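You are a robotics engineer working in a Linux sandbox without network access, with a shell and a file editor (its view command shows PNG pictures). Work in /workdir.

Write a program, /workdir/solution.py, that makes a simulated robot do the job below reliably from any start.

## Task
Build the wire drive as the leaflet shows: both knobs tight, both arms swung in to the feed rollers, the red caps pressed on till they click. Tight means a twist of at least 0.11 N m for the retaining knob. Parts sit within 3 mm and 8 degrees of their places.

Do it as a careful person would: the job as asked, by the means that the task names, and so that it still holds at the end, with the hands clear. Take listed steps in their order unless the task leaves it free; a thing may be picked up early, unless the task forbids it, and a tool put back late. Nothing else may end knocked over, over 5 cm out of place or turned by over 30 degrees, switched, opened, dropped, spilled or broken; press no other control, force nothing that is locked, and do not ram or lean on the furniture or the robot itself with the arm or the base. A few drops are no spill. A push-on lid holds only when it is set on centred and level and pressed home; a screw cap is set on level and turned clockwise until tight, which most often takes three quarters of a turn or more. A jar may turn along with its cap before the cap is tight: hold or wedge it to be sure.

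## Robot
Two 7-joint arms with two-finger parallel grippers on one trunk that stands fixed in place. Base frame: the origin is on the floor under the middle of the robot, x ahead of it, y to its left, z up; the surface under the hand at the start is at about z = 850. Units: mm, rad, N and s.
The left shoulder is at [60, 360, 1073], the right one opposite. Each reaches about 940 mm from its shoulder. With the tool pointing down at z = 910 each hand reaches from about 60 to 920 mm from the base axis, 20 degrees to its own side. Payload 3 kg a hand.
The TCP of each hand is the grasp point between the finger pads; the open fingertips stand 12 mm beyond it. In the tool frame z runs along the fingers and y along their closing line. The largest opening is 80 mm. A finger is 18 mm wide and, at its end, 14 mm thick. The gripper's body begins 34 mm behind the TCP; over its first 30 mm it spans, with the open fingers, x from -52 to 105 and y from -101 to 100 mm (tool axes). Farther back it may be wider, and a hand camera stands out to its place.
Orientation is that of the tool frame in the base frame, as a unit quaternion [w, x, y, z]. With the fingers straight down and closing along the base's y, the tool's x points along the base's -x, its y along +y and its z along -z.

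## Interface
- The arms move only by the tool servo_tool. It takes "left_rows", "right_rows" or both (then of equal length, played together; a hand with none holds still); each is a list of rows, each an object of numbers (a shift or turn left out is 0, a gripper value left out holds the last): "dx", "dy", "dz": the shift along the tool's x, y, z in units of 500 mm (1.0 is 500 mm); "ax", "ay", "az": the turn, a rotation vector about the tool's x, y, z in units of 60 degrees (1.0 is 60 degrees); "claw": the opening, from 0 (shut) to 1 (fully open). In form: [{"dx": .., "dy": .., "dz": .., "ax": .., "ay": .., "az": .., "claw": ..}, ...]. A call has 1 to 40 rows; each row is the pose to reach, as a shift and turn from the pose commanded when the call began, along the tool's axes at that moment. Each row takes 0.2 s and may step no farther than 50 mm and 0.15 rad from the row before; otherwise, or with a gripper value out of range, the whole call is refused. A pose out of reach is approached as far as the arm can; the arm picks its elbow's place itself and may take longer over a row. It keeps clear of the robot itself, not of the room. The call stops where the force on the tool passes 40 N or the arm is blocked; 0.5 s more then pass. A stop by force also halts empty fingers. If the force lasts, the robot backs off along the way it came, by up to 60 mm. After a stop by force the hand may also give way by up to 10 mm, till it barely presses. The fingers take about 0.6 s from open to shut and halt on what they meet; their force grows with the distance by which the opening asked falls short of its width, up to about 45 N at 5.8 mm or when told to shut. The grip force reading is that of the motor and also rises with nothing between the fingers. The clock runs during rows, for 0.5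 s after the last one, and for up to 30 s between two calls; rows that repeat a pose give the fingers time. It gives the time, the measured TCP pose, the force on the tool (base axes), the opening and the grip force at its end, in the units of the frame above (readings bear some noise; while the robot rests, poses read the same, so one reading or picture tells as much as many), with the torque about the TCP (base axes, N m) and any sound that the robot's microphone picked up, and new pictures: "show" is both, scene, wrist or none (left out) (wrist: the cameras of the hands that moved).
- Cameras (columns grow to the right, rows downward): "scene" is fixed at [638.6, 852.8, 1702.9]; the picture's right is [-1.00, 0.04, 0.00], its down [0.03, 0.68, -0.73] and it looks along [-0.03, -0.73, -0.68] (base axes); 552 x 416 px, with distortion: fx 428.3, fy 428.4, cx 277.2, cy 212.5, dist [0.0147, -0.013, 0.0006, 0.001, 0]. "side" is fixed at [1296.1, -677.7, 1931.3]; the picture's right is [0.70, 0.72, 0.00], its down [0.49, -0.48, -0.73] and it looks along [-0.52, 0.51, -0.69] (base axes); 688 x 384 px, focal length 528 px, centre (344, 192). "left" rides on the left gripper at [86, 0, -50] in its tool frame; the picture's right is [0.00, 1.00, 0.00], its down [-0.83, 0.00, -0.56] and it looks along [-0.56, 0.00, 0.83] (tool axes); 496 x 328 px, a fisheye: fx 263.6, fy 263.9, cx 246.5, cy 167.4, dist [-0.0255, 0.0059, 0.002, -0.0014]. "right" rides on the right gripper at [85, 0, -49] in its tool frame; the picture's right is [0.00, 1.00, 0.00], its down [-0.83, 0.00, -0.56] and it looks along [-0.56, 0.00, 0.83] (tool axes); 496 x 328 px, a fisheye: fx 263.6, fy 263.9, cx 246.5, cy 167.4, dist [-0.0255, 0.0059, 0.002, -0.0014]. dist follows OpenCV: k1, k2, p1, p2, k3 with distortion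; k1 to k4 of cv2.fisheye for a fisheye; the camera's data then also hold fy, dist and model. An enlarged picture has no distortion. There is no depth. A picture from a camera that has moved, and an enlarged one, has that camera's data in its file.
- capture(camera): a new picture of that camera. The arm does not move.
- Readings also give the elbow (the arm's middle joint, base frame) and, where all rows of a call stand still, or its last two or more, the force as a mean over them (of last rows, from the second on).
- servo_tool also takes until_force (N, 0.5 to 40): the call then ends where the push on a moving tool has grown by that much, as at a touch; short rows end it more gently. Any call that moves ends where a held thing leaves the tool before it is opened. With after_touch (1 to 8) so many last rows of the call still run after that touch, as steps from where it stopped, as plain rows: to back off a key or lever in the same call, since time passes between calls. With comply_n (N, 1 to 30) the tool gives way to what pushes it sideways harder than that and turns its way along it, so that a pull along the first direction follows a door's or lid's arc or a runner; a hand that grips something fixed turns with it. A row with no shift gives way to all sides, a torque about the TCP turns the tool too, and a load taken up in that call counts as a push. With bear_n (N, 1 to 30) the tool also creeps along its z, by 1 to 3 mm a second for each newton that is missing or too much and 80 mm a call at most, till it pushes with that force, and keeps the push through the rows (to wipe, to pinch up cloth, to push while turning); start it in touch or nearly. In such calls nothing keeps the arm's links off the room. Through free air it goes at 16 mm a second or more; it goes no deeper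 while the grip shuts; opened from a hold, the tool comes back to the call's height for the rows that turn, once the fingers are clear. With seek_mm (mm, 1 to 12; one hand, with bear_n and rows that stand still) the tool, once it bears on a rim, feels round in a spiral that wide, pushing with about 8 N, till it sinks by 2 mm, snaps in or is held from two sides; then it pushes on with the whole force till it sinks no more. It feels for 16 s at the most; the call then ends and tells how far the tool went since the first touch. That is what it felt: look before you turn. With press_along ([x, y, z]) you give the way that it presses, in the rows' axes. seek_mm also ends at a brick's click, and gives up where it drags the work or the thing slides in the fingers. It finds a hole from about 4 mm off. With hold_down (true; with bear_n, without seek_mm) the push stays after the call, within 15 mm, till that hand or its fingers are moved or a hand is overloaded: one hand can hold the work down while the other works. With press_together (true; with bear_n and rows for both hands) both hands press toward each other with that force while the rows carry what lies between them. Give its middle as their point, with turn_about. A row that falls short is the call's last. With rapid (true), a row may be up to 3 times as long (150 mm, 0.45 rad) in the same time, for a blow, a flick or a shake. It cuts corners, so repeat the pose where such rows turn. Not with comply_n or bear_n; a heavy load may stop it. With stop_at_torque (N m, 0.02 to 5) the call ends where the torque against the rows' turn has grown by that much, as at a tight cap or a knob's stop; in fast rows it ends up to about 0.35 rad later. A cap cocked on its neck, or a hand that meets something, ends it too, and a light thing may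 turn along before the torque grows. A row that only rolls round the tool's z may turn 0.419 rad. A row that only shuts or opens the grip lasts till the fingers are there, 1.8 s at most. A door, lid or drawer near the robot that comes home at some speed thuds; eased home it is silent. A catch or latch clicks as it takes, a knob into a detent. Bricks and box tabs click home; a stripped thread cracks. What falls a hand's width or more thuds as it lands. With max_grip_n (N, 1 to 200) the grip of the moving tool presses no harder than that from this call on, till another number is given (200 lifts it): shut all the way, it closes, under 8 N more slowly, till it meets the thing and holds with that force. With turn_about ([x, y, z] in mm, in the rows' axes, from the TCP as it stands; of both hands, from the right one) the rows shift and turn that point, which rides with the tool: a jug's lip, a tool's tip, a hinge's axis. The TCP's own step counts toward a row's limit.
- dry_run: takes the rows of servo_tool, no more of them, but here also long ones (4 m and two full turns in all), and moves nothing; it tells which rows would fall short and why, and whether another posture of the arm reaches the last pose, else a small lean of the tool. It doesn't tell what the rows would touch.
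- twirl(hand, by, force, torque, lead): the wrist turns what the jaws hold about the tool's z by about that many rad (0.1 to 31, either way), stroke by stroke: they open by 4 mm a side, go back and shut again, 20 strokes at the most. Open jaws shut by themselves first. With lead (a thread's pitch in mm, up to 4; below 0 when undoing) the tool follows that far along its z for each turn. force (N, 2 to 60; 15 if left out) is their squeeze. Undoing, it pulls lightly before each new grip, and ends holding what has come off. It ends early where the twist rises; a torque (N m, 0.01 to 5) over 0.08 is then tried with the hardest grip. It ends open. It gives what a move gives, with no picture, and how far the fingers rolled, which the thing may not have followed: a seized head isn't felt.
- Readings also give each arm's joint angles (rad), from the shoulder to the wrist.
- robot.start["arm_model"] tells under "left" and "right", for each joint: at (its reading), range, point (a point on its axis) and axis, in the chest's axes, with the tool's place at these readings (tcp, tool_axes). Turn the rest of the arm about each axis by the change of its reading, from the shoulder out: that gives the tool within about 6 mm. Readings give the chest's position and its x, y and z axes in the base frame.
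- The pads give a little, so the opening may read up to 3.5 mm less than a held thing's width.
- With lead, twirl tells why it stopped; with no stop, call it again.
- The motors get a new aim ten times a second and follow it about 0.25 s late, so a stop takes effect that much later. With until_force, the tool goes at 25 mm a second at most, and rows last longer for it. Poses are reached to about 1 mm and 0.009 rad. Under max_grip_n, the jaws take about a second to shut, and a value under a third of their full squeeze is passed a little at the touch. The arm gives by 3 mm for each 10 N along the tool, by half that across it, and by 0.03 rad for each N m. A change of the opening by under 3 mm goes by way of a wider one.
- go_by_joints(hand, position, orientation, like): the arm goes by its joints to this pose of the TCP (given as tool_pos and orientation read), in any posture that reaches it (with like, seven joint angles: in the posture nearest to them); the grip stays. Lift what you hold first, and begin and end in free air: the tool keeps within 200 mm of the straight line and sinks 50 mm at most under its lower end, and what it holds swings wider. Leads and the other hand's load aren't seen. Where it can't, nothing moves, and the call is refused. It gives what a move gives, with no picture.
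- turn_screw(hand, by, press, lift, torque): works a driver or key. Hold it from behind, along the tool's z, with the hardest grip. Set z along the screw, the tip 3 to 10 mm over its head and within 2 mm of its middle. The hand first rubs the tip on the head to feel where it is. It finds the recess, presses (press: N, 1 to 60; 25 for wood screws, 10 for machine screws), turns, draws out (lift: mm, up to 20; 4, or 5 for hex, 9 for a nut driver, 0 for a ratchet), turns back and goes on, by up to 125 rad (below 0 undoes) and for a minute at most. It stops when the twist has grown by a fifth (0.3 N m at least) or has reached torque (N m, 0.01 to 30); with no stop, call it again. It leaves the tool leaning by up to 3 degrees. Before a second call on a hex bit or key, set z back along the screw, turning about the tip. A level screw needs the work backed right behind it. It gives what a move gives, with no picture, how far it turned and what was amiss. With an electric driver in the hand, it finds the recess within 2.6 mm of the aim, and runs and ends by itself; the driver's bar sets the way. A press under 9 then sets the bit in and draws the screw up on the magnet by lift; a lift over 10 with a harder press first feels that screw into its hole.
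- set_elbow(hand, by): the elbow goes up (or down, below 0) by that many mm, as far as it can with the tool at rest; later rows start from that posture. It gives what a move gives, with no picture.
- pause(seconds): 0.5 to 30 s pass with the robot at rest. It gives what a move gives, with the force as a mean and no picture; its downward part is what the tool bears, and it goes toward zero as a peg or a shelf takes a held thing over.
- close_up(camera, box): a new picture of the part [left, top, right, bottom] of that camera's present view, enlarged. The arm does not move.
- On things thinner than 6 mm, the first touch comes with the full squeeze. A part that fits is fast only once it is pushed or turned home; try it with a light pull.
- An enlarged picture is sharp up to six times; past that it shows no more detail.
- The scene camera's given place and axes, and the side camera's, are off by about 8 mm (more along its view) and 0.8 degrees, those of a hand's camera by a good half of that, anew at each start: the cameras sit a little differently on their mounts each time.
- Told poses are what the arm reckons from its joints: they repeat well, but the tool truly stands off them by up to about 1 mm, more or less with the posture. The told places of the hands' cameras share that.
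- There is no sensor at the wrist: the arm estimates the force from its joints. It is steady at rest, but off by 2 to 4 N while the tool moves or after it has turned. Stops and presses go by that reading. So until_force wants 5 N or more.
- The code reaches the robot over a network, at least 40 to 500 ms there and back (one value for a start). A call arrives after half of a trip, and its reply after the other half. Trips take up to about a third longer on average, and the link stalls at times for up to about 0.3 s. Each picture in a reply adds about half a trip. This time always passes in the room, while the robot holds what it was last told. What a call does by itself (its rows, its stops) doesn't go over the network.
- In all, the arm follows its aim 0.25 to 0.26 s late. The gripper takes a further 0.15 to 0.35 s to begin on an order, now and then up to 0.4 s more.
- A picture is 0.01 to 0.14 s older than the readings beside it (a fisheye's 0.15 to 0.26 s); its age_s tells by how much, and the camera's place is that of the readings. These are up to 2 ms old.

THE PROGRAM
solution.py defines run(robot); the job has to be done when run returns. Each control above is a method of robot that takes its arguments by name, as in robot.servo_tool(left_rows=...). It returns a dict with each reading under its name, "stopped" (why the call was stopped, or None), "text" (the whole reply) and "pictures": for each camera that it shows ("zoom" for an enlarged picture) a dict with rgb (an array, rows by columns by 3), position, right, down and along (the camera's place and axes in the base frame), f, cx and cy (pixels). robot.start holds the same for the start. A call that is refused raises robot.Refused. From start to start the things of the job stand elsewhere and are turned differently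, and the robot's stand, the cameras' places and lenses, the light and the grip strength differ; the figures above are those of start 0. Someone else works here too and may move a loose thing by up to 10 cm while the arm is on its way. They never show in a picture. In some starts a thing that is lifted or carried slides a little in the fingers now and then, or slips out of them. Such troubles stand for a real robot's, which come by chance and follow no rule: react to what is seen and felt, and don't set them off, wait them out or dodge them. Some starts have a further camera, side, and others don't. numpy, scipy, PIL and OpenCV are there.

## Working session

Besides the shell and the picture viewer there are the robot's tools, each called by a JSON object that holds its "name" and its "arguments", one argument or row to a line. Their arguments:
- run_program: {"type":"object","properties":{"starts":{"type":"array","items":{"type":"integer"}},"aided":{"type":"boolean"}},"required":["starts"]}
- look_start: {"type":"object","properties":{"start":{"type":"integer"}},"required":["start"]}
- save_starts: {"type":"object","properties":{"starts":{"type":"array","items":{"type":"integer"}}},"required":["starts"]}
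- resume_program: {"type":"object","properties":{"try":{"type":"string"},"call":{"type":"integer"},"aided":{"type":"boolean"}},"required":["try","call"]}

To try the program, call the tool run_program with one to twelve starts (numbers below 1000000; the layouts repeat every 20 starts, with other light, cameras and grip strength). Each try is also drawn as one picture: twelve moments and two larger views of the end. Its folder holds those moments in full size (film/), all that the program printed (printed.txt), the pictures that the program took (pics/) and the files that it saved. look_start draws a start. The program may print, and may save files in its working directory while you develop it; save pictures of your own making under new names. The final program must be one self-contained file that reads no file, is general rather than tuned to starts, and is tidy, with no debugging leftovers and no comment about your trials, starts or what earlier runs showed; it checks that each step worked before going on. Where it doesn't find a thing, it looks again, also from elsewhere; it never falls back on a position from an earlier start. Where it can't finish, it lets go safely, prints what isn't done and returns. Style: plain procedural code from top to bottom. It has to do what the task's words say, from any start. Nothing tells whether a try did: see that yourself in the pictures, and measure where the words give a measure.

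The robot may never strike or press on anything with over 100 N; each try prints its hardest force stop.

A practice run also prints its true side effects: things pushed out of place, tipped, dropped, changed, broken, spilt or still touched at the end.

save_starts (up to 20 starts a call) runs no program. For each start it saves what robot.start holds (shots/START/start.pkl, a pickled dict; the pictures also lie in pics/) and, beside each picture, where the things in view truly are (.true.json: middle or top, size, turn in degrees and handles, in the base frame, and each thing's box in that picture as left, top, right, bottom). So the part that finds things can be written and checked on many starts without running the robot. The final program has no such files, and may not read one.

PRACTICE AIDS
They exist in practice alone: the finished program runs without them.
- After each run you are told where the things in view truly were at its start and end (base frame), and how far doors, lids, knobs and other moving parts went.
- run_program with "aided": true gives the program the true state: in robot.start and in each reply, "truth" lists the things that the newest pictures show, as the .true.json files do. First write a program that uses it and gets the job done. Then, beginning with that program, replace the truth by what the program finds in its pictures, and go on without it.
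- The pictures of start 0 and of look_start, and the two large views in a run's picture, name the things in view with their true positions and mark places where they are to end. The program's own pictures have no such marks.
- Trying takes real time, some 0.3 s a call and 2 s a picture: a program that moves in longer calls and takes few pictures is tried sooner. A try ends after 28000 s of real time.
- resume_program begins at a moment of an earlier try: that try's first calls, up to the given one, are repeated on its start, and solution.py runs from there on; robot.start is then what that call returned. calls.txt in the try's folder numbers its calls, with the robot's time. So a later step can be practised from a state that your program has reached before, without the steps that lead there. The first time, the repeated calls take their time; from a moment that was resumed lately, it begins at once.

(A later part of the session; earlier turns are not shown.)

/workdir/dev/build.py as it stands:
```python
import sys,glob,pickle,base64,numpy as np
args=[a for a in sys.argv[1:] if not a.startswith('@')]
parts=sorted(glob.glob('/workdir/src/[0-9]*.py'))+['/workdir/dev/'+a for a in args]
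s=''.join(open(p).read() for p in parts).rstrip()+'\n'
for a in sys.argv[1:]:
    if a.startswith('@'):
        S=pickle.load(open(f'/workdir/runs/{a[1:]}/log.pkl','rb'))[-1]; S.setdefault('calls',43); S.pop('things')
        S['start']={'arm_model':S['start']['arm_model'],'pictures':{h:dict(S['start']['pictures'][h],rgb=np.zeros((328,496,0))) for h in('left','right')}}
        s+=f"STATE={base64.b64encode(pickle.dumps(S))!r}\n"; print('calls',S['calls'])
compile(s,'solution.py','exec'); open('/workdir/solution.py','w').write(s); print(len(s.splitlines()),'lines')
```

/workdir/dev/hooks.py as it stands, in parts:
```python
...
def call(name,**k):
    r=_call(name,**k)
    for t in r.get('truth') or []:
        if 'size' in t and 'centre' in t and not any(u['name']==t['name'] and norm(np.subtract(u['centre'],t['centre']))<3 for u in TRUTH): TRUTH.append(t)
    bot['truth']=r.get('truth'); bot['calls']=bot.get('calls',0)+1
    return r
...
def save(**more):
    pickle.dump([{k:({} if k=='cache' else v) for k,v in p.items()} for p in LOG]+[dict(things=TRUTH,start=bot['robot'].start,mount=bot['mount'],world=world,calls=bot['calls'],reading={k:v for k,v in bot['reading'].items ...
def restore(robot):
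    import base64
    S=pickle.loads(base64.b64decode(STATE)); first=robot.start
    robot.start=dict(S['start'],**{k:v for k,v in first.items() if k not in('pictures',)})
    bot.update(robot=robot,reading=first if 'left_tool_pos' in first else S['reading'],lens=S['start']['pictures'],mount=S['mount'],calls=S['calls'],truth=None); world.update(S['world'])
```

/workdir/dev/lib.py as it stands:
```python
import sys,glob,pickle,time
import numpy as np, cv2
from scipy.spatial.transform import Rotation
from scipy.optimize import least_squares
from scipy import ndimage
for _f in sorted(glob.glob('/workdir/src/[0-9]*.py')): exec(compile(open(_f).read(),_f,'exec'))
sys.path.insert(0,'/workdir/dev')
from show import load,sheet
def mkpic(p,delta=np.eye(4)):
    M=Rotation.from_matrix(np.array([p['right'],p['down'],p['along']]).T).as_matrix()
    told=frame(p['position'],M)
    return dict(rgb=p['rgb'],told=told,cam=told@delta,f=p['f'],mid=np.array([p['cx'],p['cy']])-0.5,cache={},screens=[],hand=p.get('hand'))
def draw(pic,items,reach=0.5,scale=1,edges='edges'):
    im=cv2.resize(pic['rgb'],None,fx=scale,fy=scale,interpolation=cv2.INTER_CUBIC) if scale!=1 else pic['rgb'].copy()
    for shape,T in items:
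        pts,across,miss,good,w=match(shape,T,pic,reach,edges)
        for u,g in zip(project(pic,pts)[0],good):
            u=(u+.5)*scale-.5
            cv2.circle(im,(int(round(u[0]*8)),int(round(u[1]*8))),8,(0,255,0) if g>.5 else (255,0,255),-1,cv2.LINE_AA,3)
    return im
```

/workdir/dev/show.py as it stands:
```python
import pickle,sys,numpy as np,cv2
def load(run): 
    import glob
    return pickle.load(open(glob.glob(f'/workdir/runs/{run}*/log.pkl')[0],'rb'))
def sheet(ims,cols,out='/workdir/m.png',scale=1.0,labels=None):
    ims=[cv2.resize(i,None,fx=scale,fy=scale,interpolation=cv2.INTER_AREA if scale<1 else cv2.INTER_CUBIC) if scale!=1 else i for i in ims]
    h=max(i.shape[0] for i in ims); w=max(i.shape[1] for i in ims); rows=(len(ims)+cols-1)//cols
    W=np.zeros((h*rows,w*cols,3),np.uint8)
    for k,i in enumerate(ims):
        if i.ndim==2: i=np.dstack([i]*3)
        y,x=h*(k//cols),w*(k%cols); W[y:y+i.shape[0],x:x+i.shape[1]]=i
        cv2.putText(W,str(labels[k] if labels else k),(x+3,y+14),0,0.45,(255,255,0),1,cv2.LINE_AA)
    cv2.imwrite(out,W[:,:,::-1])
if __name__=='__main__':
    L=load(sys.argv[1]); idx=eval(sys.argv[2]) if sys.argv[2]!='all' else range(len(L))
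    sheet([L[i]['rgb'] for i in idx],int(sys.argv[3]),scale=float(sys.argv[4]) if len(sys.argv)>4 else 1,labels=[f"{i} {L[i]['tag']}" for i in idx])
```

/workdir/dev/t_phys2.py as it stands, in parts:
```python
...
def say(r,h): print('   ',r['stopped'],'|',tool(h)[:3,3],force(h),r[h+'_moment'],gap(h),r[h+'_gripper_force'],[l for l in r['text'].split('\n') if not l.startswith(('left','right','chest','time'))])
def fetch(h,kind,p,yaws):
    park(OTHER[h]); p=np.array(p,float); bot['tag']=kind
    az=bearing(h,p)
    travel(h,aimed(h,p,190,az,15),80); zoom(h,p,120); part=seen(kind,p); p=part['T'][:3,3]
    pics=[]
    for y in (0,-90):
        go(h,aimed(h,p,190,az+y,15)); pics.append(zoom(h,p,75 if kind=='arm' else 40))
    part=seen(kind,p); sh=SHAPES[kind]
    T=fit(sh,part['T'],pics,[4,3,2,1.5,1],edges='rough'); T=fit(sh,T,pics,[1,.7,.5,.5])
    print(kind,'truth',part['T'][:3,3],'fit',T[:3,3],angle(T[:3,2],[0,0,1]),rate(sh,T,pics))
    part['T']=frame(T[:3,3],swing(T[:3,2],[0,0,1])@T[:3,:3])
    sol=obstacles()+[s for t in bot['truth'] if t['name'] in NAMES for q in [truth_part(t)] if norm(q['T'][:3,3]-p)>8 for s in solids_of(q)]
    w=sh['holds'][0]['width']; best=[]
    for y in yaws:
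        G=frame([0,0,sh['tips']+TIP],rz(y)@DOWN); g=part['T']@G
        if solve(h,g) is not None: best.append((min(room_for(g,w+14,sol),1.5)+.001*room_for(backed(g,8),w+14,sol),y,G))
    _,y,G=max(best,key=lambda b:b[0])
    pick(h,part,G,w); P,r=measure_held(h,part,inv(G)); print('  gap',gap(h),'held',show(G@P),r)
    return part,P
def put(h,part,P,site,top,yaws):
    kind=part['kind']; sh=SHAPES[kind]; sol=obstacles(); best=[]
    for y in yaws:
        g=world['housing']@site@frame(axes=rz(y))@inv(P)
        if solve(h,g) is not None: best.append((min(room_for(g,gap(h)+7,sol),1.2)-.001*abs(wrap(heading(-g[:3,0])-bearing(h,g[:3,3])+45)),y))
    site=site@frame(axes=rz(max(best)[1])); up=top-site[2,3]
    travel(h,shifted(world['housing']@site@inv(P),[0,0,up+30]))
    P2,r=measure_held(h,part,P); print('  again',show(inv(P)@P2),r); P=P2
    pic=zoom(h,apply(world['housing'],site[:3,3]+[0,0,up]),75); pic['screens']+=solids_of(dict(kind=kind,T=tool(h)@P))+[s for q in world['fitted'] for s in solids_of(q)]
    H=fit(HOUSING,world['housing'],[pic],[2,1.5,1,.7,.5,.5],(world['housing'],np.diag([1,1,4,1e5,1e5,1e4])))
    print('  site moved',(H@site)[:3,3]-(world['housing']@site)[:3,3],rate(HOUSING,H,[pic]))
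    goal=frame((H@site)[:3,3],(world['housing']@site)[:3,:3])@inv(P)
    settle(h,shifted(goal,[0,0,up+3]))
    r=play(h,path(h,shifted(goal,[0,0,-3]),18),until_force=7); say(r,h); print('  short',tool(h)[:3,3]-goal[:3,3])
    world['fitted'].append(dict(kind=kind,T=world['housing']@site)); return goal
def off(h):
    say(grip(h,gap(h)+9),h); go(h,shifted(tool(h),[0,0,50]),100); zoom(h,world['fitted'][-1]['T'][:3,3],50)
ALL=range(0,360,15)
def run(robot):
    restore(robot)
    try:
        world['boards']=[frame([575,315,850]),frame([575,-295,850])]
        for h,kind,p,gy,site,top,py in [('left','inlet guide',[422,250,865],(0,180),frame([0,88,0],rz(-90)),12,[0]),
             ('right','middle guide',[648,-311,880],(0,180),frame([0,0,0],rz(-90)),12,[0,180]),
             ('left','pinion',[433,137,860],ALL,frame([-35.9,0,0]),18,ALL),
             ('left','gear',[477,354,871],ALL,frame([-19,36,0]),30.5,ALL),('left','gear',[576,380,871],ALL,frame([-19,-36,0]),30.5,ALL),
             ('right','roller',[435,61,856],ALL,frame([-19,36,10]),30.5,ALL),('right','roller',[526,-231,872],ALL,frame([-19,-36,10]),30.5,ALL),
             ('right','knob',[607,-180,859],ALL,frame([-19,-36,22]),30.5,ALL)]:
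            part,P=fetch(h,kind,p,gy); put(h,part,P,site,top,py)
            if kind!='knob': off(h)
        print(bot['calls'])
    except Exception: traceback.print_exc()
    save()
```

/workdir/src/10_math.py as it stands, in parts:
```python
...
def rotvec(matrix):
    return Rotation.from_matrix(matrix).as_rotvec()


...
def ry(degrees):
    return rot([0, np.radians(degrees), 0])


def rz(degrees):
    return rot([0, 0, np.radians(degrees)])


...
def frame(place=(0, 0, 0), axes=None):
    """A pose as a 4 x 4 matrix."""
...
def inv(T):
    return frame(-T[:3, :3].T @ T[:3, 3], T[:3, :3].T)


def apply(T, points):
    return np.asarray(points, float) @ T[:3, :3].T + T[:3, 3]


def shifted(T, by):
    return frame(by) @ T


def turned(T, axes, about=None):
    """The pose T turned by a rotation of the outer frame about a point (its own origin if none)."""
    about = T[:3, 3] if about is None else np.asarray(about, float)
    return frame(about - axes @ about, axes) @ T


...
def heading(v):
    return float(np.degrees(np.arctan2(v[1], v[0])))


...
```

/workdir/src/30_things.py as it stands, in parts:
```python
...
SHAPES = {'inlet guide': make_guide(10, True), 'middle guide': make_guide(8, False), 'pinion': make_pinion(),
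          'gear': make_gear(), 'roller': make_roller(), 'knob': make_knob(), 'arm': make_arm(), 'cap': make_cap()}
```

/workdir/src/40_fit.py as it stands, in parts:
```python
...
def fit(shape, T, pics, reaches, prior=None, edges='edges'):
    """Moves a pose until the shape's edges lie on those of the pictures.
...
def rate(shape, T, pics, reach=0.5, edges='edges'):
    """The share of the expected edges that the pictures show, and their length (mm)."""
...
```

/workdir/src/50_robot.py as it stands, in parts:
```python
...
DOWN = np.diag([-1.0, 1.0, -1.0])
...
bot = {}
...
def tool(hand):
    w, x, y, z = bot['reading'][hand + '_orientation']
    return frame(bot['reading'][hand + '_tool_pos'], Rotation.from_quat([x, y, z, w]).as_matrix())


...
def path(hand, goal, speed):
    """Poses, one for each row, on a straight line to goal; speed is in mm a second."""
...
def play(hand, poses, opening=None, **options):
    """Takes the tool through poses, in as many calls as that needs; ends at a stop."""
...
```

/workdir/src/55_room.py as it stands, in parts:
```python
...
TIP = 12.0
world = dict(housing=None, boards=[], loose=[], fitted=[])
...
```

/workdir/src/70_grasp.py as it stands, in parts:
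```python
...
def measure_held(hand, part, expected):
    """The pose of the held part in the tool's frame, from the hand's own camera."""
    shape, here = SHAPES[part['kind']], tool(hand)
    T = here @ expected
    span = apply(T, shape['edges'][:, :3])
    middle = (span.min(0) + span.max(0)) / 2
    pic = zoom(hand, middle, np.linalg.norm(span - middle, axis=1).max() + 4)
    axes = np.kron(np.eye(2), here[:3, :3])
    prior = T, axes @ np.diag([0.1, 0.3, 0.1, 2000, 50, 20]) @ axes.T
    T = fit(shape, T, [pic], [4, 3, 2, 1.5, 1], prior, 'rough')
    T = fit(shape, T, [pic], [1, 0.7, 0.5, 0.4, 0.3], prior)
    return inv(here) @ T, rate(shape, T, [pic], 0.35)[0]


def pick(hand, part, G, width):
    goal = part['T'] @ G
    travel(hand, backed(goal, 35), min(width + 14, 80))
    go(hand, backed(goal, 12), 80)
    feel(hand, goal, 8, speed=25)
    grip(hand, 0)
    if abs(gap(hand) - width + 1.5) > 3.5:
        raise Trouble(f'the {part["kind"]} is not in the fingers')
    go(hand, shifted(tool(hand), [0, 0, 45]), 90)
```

```bash
cd /workdir/dev && grep -v '^    ' ../runs/009_start0/printed.txt | head -44 | cut -c1-170; python - <<'E'
from lib import *
L=load('009')[:-1]
print(len(L))
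sheet([p['rgb'] for p in L if p['radius']<100],10,scale=0.4)
E
```

```text
inlet guide truth [430.28 246.48 850.  ] fit [430.4  246.56 851.87] 0.9414553231012596 (0.6487470164626788, 369.47599185424497)
  gap 25.3 held [ 0.98  0.35 -1.72] rv [ 0.26  0.95 -1.34] 0.8089115243056724
  again [ 0.19 -0.03 -0.2 ] rv [-0.07  0.27  0.17] 0.7522774749120488
  site moved [ 0.43  0.66 -0.32] (0.5614909012338716, 996.8587307569375)
  short [ 0.54 -0.29 11.97]
middle guide truth [ 648. -311.  866.] fit [ 648.17 -311.54  866.31] 1.120833003366304 (0.6843718745142008, 296.0485583500571)
  gap 25.6 held [ 1.8  -0.25  0.11] rv [0.23 0.55 0.22] 0.9218130915665683
  again [ 0.13 -0.14 -0.27] rv [ 0.04  0.55 -0.02] 0.774464068610085
  site moved [ 0.33  0.77 -0.15] (0.6860980094355438, 519.5818903060768)
  short [ 0.32  0.49 -0.34]
pinion truth [433. 137. 850.] fit [433.03 137.54 848.96] 3.2348851268857017 (0.228040153755937, 936.0372513360658)
  gap 18.6 held [-0.78  0.46  1.57] rv [0.34 0.19 1.93] 0.6076327179339707
  again [ 1.08 -0.21 -0.6 ] rv [-0.1  -0.57 -0.27] 0.7149180528735133
  site moved [-1.11  0.41  0.87] (0.3564849757192466, 611.138921485304)
  short [ 1.06 -0.59 -0.98]
gear truth [477. 354. 866.] fit [477.11 355.36 868.93] 6.380953752023486 (0.11046802647643968, 738.1688861184055)
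  gap 40.0 held [-2.39 -0.5  -0.75] rv [-1.2   3.87 -3.09] 0.18081287169313892
  again [ 0.55  0.37 -0.27] rv [ 1.56 -2.53 -2.16] 0.29399850801471106
  site moved [-0.14 -0.33  0.01] (0.73040668682766, 486.0339332046997)
  short [-0.12  0.41 22.93]
gear truth [576. 380. 866.] fit [575.97 380.31 868.09] 1.0277476523612752 (0.595377516302923, 724.3869175636803)
  gap 40.6 held [-0.42  0.13 -0.67] rv [0.33 0.36 0.26] 0.4650495105208976
  again [ 0.35  0.17 -0.21] rv [-0.58 -0.07 -0.78] 0.5211383843688417
  site moved [-0.52 -0.69 -0.13] (0.6939479727546157, 466.15951015917193)
  short [0.31 0.63 0.98]
roller truth [435.  61. 850.] fit [435.6   61.14 850.45] 3.6014309305954493 (0.6773479749103657, 666.5221450477288)
  gap 36.2 held [-0.27  0.3  -0.84] rv [-0.1  -0.36  1.49] 0.914251602997711
  again [-0.02  0.02 -0.  ] rv [0.05 0.01 0.47] 0.8186131716660932
  site moved [-0.63 -0.32  0.31] (0.6834178850297097, 654.6293172463727)
  short [ 0.37 -0.34 -0.22]
roller truth [ 526. -231.  866.] fit [ 525.97 -230.86  866.91] 3.907426582269786 (0.596878773126309, 680.9580986230523)
  gap 36.2 held [ 0.83 -0.24 -0.45] rv [ 0.56  0.05 -0.86] 0.7854245274453139
  again [ 0.04  0.03 -0.03] rv [ 0.07  0.   -0.13] 0.8031514259319902
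  site moved [-0.48 -0.27 -0.18] (0.7574882710802172, 353.0092931141361)
  short [-0.22 -0.05  0.34]
knob truth [ 607. -180.  850.] fit [ 607.57 -180.21  851.38] 2.206619393289392 (0.5305965198076771, 490.56632235192353)
  gap 25.9 held [-3.89 -1.7   3.72] rv [-0.65  3.05 -0.05] 0.3034671856607168
  again [-3.9  -0.71  1.94] rv [  3.42 -10.94   5.86] 0.2544444463103986
  site moved [-0.85  0.17  0.61] (0.5528683894113272, 438.0214414820233)
Traceback (most recent call last):
  File "solution.py", line 890, in run
  File "solution.py", line 874, in put
  File "solution.py", line 589, in settle
  File "solution.py", line 582, in go
55
```

View /workdir/m.png

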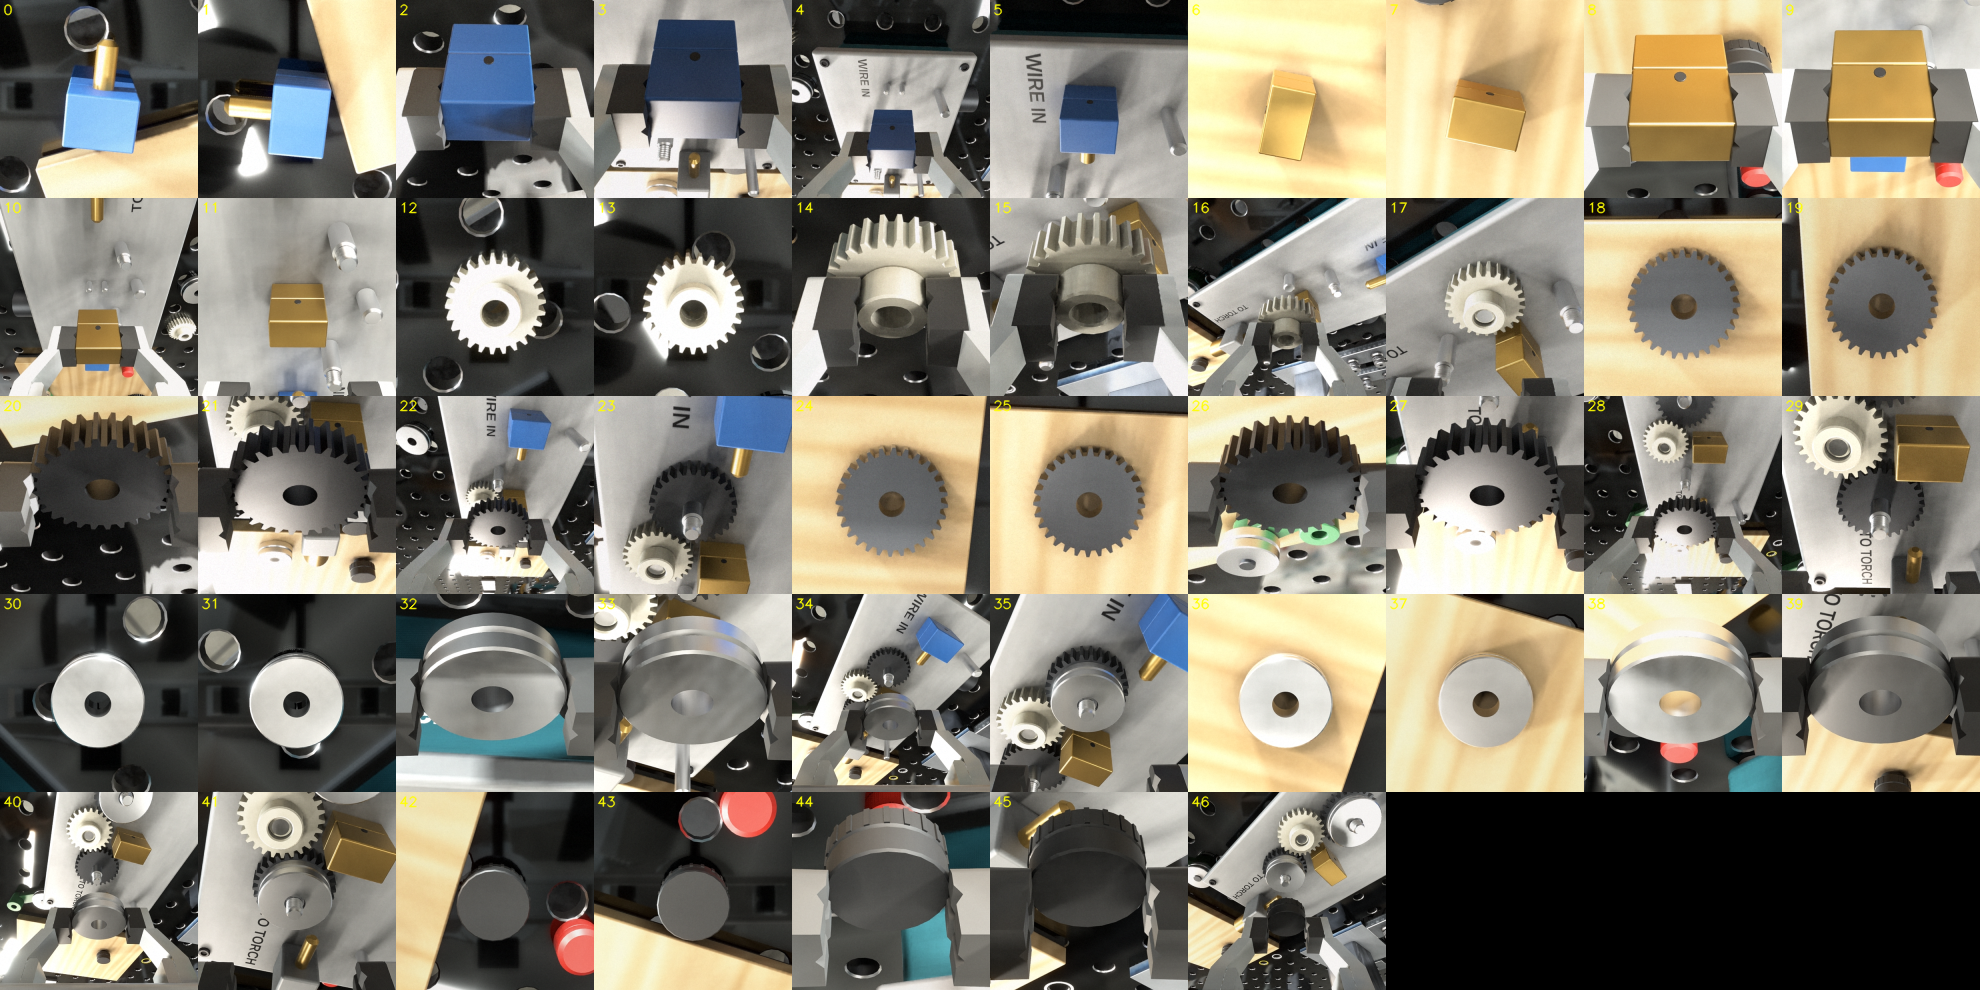

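```bash
cd /workdir/dev && python - <<'E'
from lib import *
L=[p for p in load('009')[:-1] if p['radius']<100]
g=lambda im:(255*(im/255.)**.55).astype(np.uint8)
K=[p for p in load('006_start32')[:-1] if 'knob' in str(p.get('thing',{}).get('name'))]+[p for p in load('006_start31')[:-1] if 'knob' in str(p.get('thing',{}).get('name'))]
print(len(K))
sheet([g(L[i]['rgb']) for i in (42,43,44,45)]+[g(p['rgb']) for p in K[:8]],4,scale=.85)
E
```

```text
8
```

View /workdir/m.png

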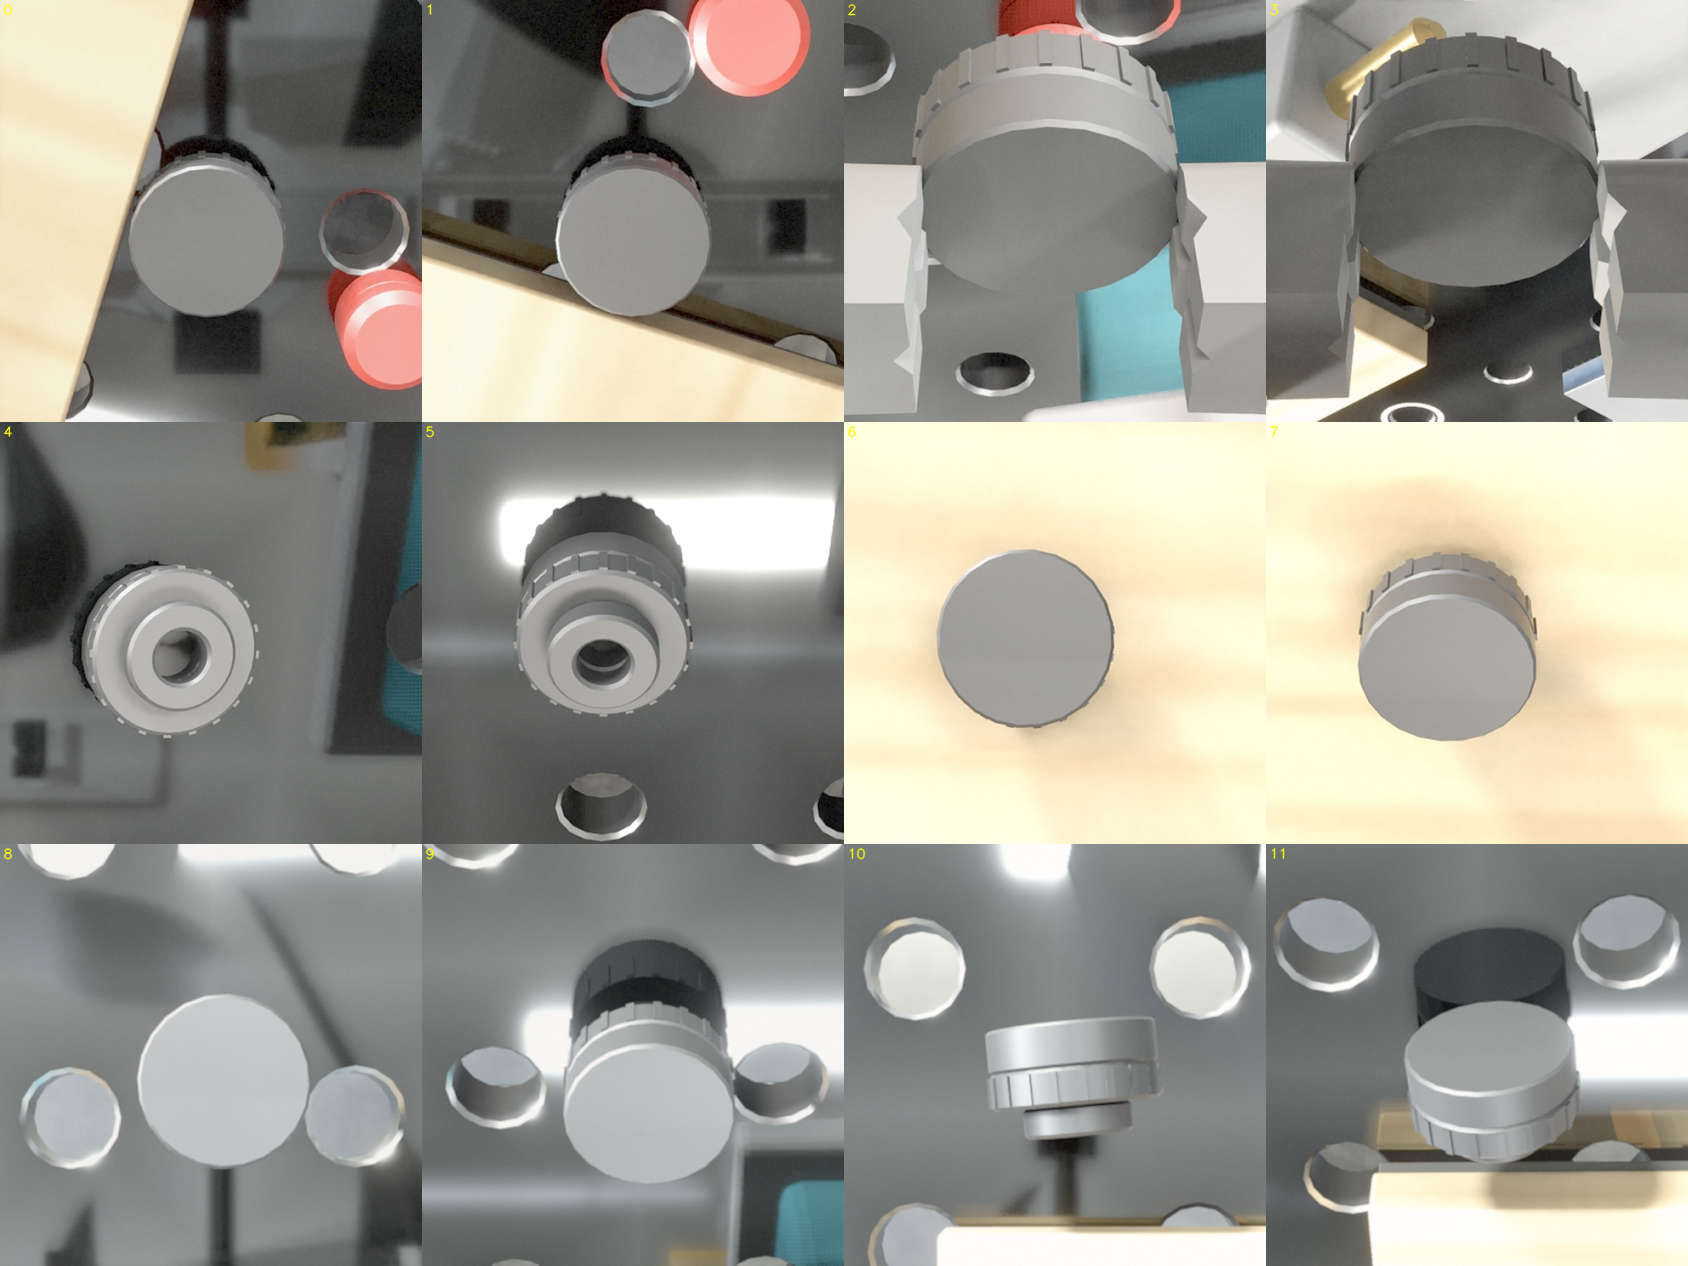

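```bash
cd /workdir && cat >> src/40_fit.py <<'E'
def merit(shape, T, pics, reach=0.5, edges='edges'):
    """The length of the edges that are found, less a price for each that is expected."""
    share, length = rate(shape, T, pics, reach, edges)
    return (share - 0.25) * length


def refine(shape, starts, pics, weight=None, reach=2.0, tries=3, finest=0.4):
    """The best of the fits that begin at the likeliest of several poses; weight holds each near its start."""
    fits = []
    for start in sorted(starts, key=lambda T: -merit(shape, T, pics, reach, 'rough'))[:tries]:
        prior = None if weight is None else (start, weight)
        T = fit(shape, start, pics, reach * np.array([1, 0.8, 0.6, 0.5]), prior, 'rough')
        if 0 < shape['period'] < 90:
            spins = [frame(axes=rz(shape['period'] * k / 8)) for k in range(8)]
            spin = max(spins, key=lambda S: merit(shape, T @ S, pics, 0.9))
            T, prior = T @ spin, prior and (start @ spin, weight)
        fits.append(fit(shape, T, pics, np.geomspace(1, finest, 5), prior))
    return max(fits, key=lambda T: merit(shape, T, pics, finest))


E
python - <<'E'
s=open('/workdir/src/70_grasp.py').read()
a=s.index("    axes = np.kron"); b=s.index("def pick")
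s=s[:a]+'''    return held_pose(shape, pic, expected)


def held_pose(shape, pic, expected):
    here = pic['tool']
    axes = np.kron(np.eye(2), here[:3, :3])
    weight = axes @ np.diag([0.1, 1, 0.1, 3000, 100, 20]) @ axes.T
    starts = [here @ frame([x, 0, z], ry(pitch)) @ expected for x in (-3, -1.5, 0, 1.5, 3) for z in (-3, -1.5, 0, 1.5, 3) for pitch in (-6, 0, 6)]
    T = refine(shape, starts, [pic], weight, 1.2, 4, 0.3)
    return inv(here) @ T, rate(shape, T, [pic], 0.35)[0]


'''+s[b:]
open('/workdir/src/70_grasp.py','w').write(s)
E
cd dev; cat > d.py <<'E'
from lib import *
np.set_printoptions(precision=2,suppress=True,linewidth=200)
L=[p for p in load('009')[:-1] if p['radius']<100]
ims=[]
for i,yaw in ((2,0),(3,0),(8,0),(9,0),(14,0),(15,0),(20,0),(21,0),(26,0),(27,0),(32,0),(33,0),(38,0),(39,0),(44,0),(45,0)):
    p=L[i]; sh=SHAPES[p['tag']]; G=frame([0,0,sh['tips']+TIP],rz(yaw)@DOWN); t=time.time()
    P,r=held_pose(sh,p,inv(G)); D=G@P
    print(p['tag'],D[:3,3],np.degrees(rotvec(D[:3,:3])),round(r,2),round(time.time()-t,2))
    ims.append(draw(p,[(sh,p['tool']@P)],.35))
sheet(ims[4:],4,scale=.85)
E
python d.py
```

```text
inlet guide [ 0.98  0.35 -1.72] [ 0.21  0.96 -1.42] 0.81 0.15
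inlet guide [ 1.18  0.3  -1.93] [ 0.13  1.22 -1.26] 0.75 0.14
middle guide [ 1.5  -0.39  0.68] [-0.02 -1.87  0.22] 0.94 0.15
middle guide [ 1.78 -0.44  0.35] [-0.15 -1.59  0.02] 0.93 0.15
pinion [0.02 0.16 1.05] [ 0.03 -0.03  1.52] 0.78 0.2
pinion [0.15 0.18 1.03] [ 0.02 -0.24  1.32] 0.73 0.2
gear [-0.01  0.13 -2.15] [-0.82  0.35  3.54] 0.72 0.17
gear [ 0.15  0.1  -2.33] [-0.86  0.3   3.54] 0.73 0.17
gear [ 0.67  0.21 -1.36] [-0.05 -0.03 -0.2 ] 0.77 0.17
gear [ 0.57  0.16 -1.3 ] [-0.11 -0.03 -0.23] 0.74 0.17
roller [-0.29 -0.26 -0.85] [ 0.36 -0.1   1.69] 0.92 0.15
roller [-0.3  -0.28 -0.85] [ 0.35 -0.05  1.59] 0.81 0.16
roller [ 0.84 -0.24 -0.46] [ 0.57  0.05 -0.7 ] 0.79 0.15
roller [ 0.86 -0.21 -0.47] [0.61 0.04 1.61] 0.8 0.15
knob [-0.44 -0.75 -5.78] [-0.56  0.95  2.62] 0.57 0.16
knob [-0.16 -0.71 -5.89] [-0.47  0.64  2.51] 0.61 0.16
```

View /workdir/m.png

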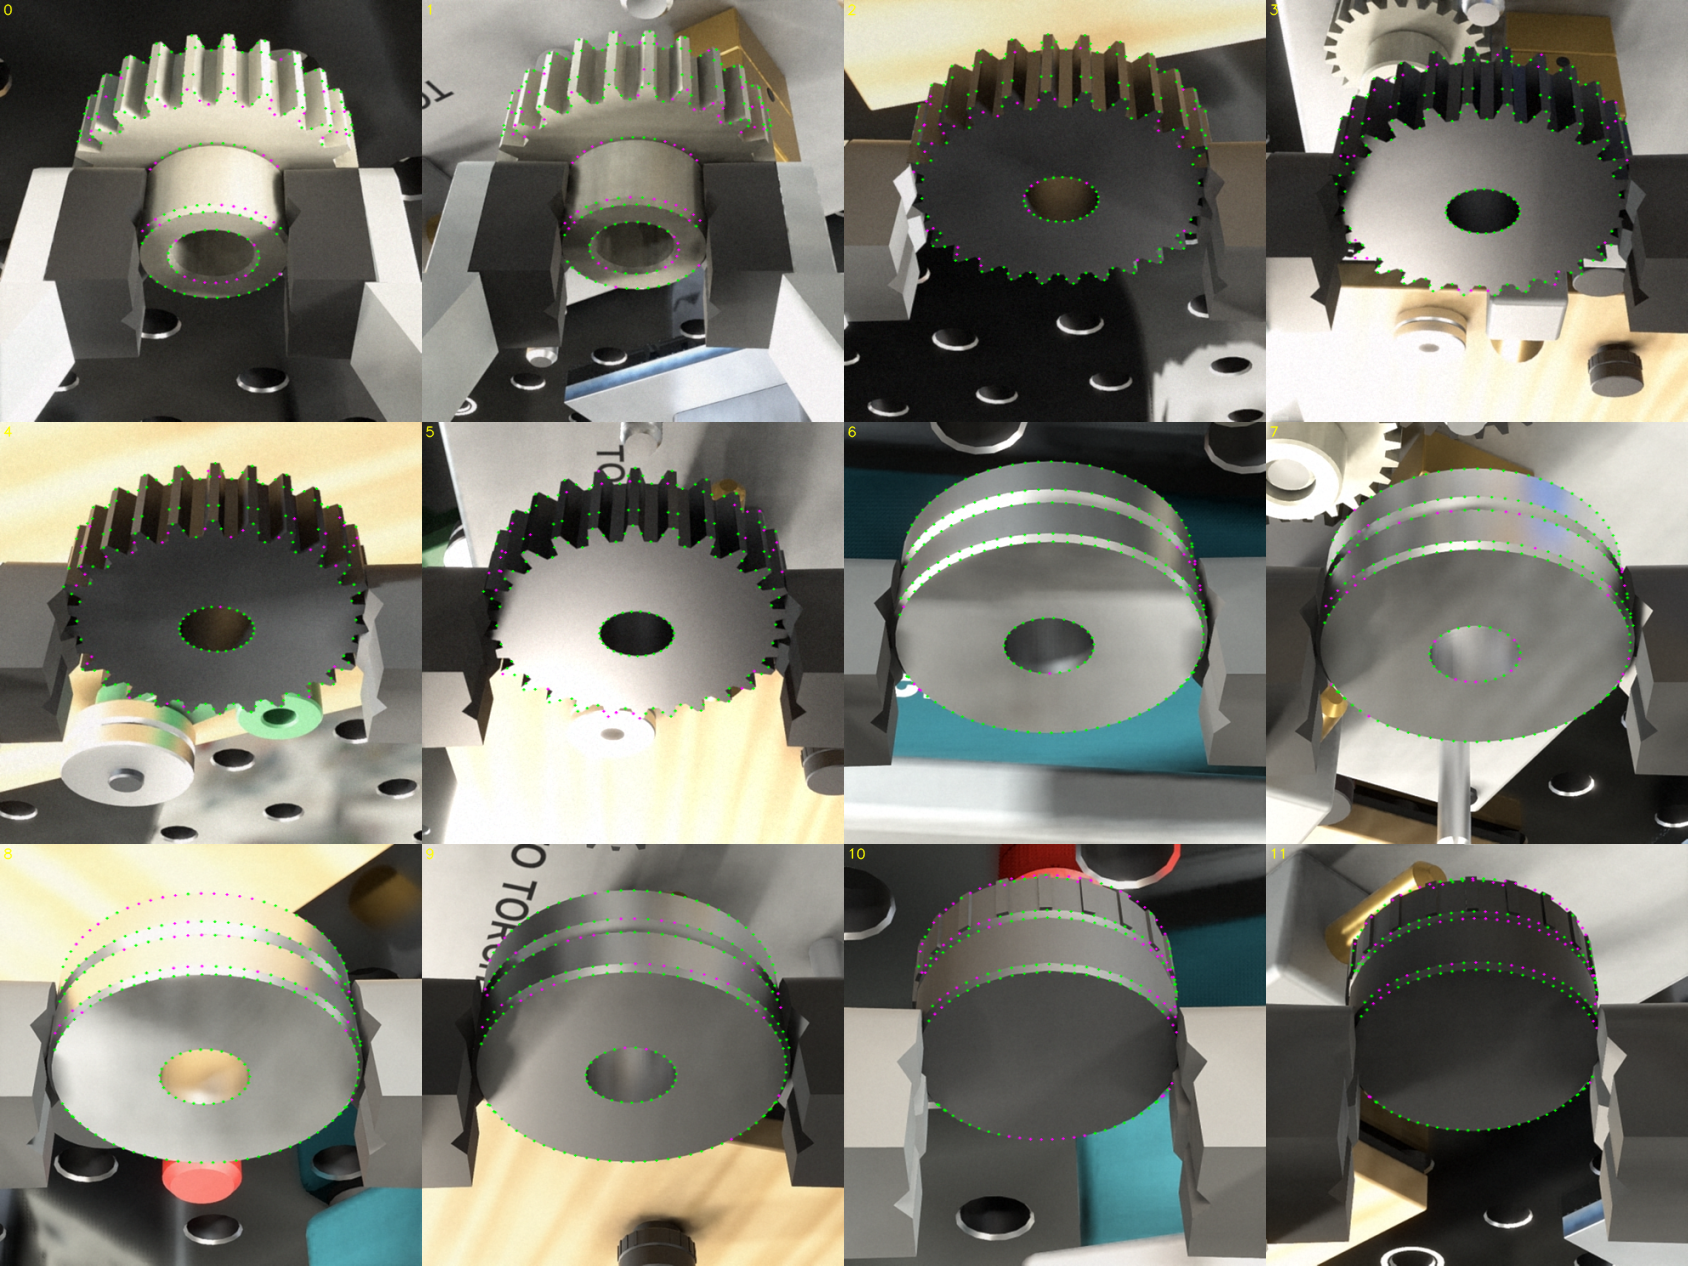

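```bash
cd /workdir && python - <<'E'
import sys; sys.path.insert(0,'dev')
from show import *
L=load('009'); print([(p['tag'],p['call']) for p in L[:-1]][-9:])
s=open('dev/t_phys2.py').read()
s=s[:s.index('def run(robot)')].replace("T=fit(sh,part['T'],pics,[4,3,2,1.5,1],edges='rough'); T=fit(sh,T,pics,[1,.7,.5,.5])","T=refine(sh,[part['T']],pics,np.diag([.01,.01,30,1e6,1e6,1]),3)")
s=s.replace("    goal=frame((H@site)","    world['housing']=shifted(world['housing'],(H@site)[:3,3]-(world['housing']@site)[:3,3]); H=world['housing']\n    goal=frame((H@site)")
s+='''
def run(robot):
    restore(robot)
    try:
        h='right'
        part,P=fetch(h,'knob',[625,-259,875],ALL); goal=put(h,part,P,frame([-19,-36,22]),30.5,ALL); print('calls',bot['calls'])
        r=call('twirl',hand=h,by=25,force=15,torque=0.15,lead=1.25); say(r,h); print(r['text']); print([k for k in r])
        off(h)
        for h,p,s in (('left',[667,326,878],1),('right',[470,-141,862],-1)):
            part,P=fetch(h,'arm',p,(0,180)); home=heading([-23,-46*s]); goal=put(h,part,P,frame([42,82*s,0],rz(home+20*s)),31,[0]); print('calls',bot['calls'])
            post=apply(world['housing'],[42,82*s,0]); T=tool(h)
            for k in range(1,5):
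                r=play(h,path(h,turned(T,rz(-6*k*s),post),40)); say(r,h)
            off(h)
        for h,p,s in (('left',[509,222,874],1),('right',[615,-140,858],-1)):
            part,P=fetch(h,'cap',p,ALL); goal=put(h,part,P,frame([42,82*s,22]),31,ALL); print('calls',bot['calls'])
            for f in (8,15,25):
                r=play(h,path(h,shifted(tool(h),[0,0,-12]),10),until_force=f); say(r,h); print('  short',tool(h)[:3,3]-goal[:3,3])
                if 'click' in r['text']: break
            off(h)
        print(bot['calls'])
    except Exception: traceback.print_exc()
    save()
'''
open('dev/t_phys3.py','w').write(s)
E
python dev/build.py hooks.py t_phys3.py @009_start0
```

```text
[('roller', 230), ('roller', 231), ('roller', 238), ('knob', 242), ('knob', 244), ('knob', 246), ('knob', 254), ('knob', 258), ('knob', 259)]
calls 260
929 lines
```

```bash
cd /workdir && tail -3 runs/009_start0/calls.txt; sed -n 236,240p runs/009_start0/calls.txt
```

```text
258 446.5 s close_up
259 447.0 s close_up
260 449.0 s servo_tool
236 408.5 s servo_tool
237 410.4 s servo_tool
238 410.6 s close_up
239 411.7 s servo_tool
240 415.7 s servo_tool
```

{"name": "resume_program", "arguments": {
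  "try": "009_start0",
  "call": 238,
  "aided": true
}}

```text
start 0: the program ran to its end; ended at 651 s after 113 calls; force stops 0; side effects: drive cap0 is still touched; drive cap0 does not stay where it was left; drive arm0 does not stay where it was left; picture: runs/010_start0/film.png
truly, at the start (base frame, mm): middle wire guide middle [648.0, -311.0, 881.0], turned 83.0 degrees; inlet wire guide middle [422.0, 250.0, 865.0], turned 157.0 degrees; drive pinion middle [433.0, 137.0, 860.0], turned 95.0 degrees; gear wheel middle [477.0, 354.0, 871.0], turned 130.0 degrees; feed roller middle [435.0, 61.0, 856.0], turned 95.0 degrees; pressure arm middle [667.0, 326.0, 878.0], turned -78.0 degrees; gear wheel middle [576.0, 380.0, 871.0], turned 1.0 degrees; feed roller middle [526.0, -231.0, 872.0], turned 90.0 degrees; pressure arm middle [431.0, -98.0, 862.0], turned 49.0 degrees; retaining knob middle [607.0, -180.0, 859.0], turned 76.0 degrees; pivot cap middle [509.0, 222.0, 874.0], turned 52.0 degrees; retaining knob middle [625.0, -259.0, 875.0], turned -58.0 degrees; pivot cap middle [615.0, -140.0, 858.0], turned 93.0 degrees; roller board middle [575.0, -295.0, 858.0], turned -90.0 degrees; gear board middle [575.0, 315.0, 858.0], turned -90.0 degrees; wire drive housing middle [575.0, 10.0, 890.0], turned -90.0 degrees
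truly, at the end (base frame, mm): middle wire guide middle [561.0, 17.0, 915.0], turned 89.0 degrees; inlet wire guide middle [561.0, 96.0, 915.0], turned -91.0 degrees; drive pinion middle [525.0, 17.0, 910.0], turned -73.0 degrees; gear wheel middle [542.0, 53.0, 905.0], turned -119.0 degrees; feed roller middle [542.0, 53.0, 916.0], turned 28.0 degrees; pressure arm middle [589.0, 70.0, 926.0], turned -118.0 degrees; gear wheel middle [542.0, -19.0, 905.0], turned -63.0 degrees; feed roller middle [542.0, -19.0, 916.0], turned -28.0 degrees; pressure arm middle [588.0, -40.0, 923.0], turned 121.0 degrees; retaining knob middle [607.0, -180.0, 859.0], turned 76.0 degrees; pivot cap middle [604.0, 99.0, 959.0], turned 147.0 degrees; retaining knob middle [542.0, -19.0, 936.0], turned 31.0 degrees; pivot cap middle [615.0, -140.0, 858.0], turned 93.0 degrees; wire drive housing middle [574.0, 10.0, 890.0], turned -90.0 degrees; knurled fixture pin middle [800.0, 50.0, 859.0], turned -90.0 degrees; flat fixture stop middle [800.0, 28.0, 856.0], turned -90.0 degrees
truly, parts that move: emergency stop knob slides from 0 (shut) to 7 (open) mm: 0 at the start, 0 to 0 on the way, 0 at the end
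   None | [604.2 100.8 947.8] [ 0.3 -0.8 -0.6] [0.14, -0.05, 0.07] 21.8 44.6 []
    None | [604.9 101.8 948. ] [-0.1 -0.2 -1.1] [0.17, -0.09, 0.13] 21.8 44.9 []
    None | [604.2 101.  948. ] [1.4 1.1 0.1] [0.16, 0.04, 0.02] 21.8 45.4 []
    None | [604.3 101.  948. ] [1.1 0.1 0.9] [0.06, -0.02, 0.09] 30.7 0.1 []
arm truth [ 444.2 -155.3  850. ] fit [ 444.29 -155.    850.84] 0.0564650558703574 (0.6147504853971354, 1106.265439938879)
  gap 21.8 held [ 0.45 -0.25 -0.6 ] rv [0.15 0.25 0.61] 0.5799587018701773
  again [ 0.13 -0.06 -0.07] rv [-0.04  0.01  0.04] 0.573413950540932
  site moved [-0.25 -0.83  0.08] (0.5052404062667103, 710.2076222032761)
    stopped in row 8 (right hand): the force on the tool changed by as much as was asked; the commanded pose now lies on the row's line, as far along as the tool got | [603.2 -65.2 931.7] [ 2.2  3.1 -0.8] [-0.09, 0.18, 0.01] 21.8 44.9 ["stopped in row 8 (right hand): the force on the tool changed by as much as was asked; the commanded pose now lies on the row's line, as far along as the tool got"]
  short [-0.05  0.75 14.33]
calls 344
    None | [603.5 -64.9 932.5] [ 2.4  6.2 -0.7] [-0.06, 0.19, -0.13] 21.8 45.0 []
    None | [603.4 -64.9 932.3] [2.1 5.3 0.3] [-0.01, 0.03, -0.08] 21.8 45.4 []
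    None | [603.4 -65.2 931.1] [1.5 4.6 0.7] [0.08, 0.06, -0.16] 21.8 45.1 []
    None | [603.3 -65.3 931.3] [ 1.8  3.2 -0.5] [0.16, -0.05, -0.12] 21.8 45.0 []
    None | [603.3 -67.7 931.5] [ 4.  -1.8 -0.2] [0.2, 0.05, -0.09] 30.4 0.0 []
cap truth [509. 222. 866.] fit [509.59 221.94 866.21] 0.015313885307466791 (0.5009419326088153, 268.0733924740845)
  gap 18.6 held [-1.87  0.36 -0.11] rv [ 0.29  0.52 -0.43] 0.8377455812838389
  again [-0.17  0.09 -0.18] rv [ 0.04 -0.07 -1.01] 0.6816947168692684
  site moved [0.14 0.64 0.06] (0.40731972180757536, 460.10524829531744)
Traceback (most recent call last):
  File "solution.py", line 921, in run
    part,P=fetch(h,'cap',p,ALL); goal=put(h,part,P,frame([42,82*s,22]),31,ALL); print('calls',bot['calls'])
                                      ~~~^^^^^^^^^^^^^^^^^^^^^^^^^^^^^^^^^^^^^
  File "solution.py", line 900, in put
    settle(h,shifted(goal,[0,0,up+3]))
    ~~~~~~^^^^^^^^^^^^^^^^^^^^^^^^^^^^
  File "solution.py", line 609, in settle
    go(hand, goal, speed)
    ~~^^^^^^^^^^^^^^^^^^^
  File "solution.py", line 602, in go
    raise Trouble(f'the {hand} hand did not get there: {reply["stopped"] or "it fell short"}')
<run_path>.Trouble: the left hand did not get there: it fell short
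```

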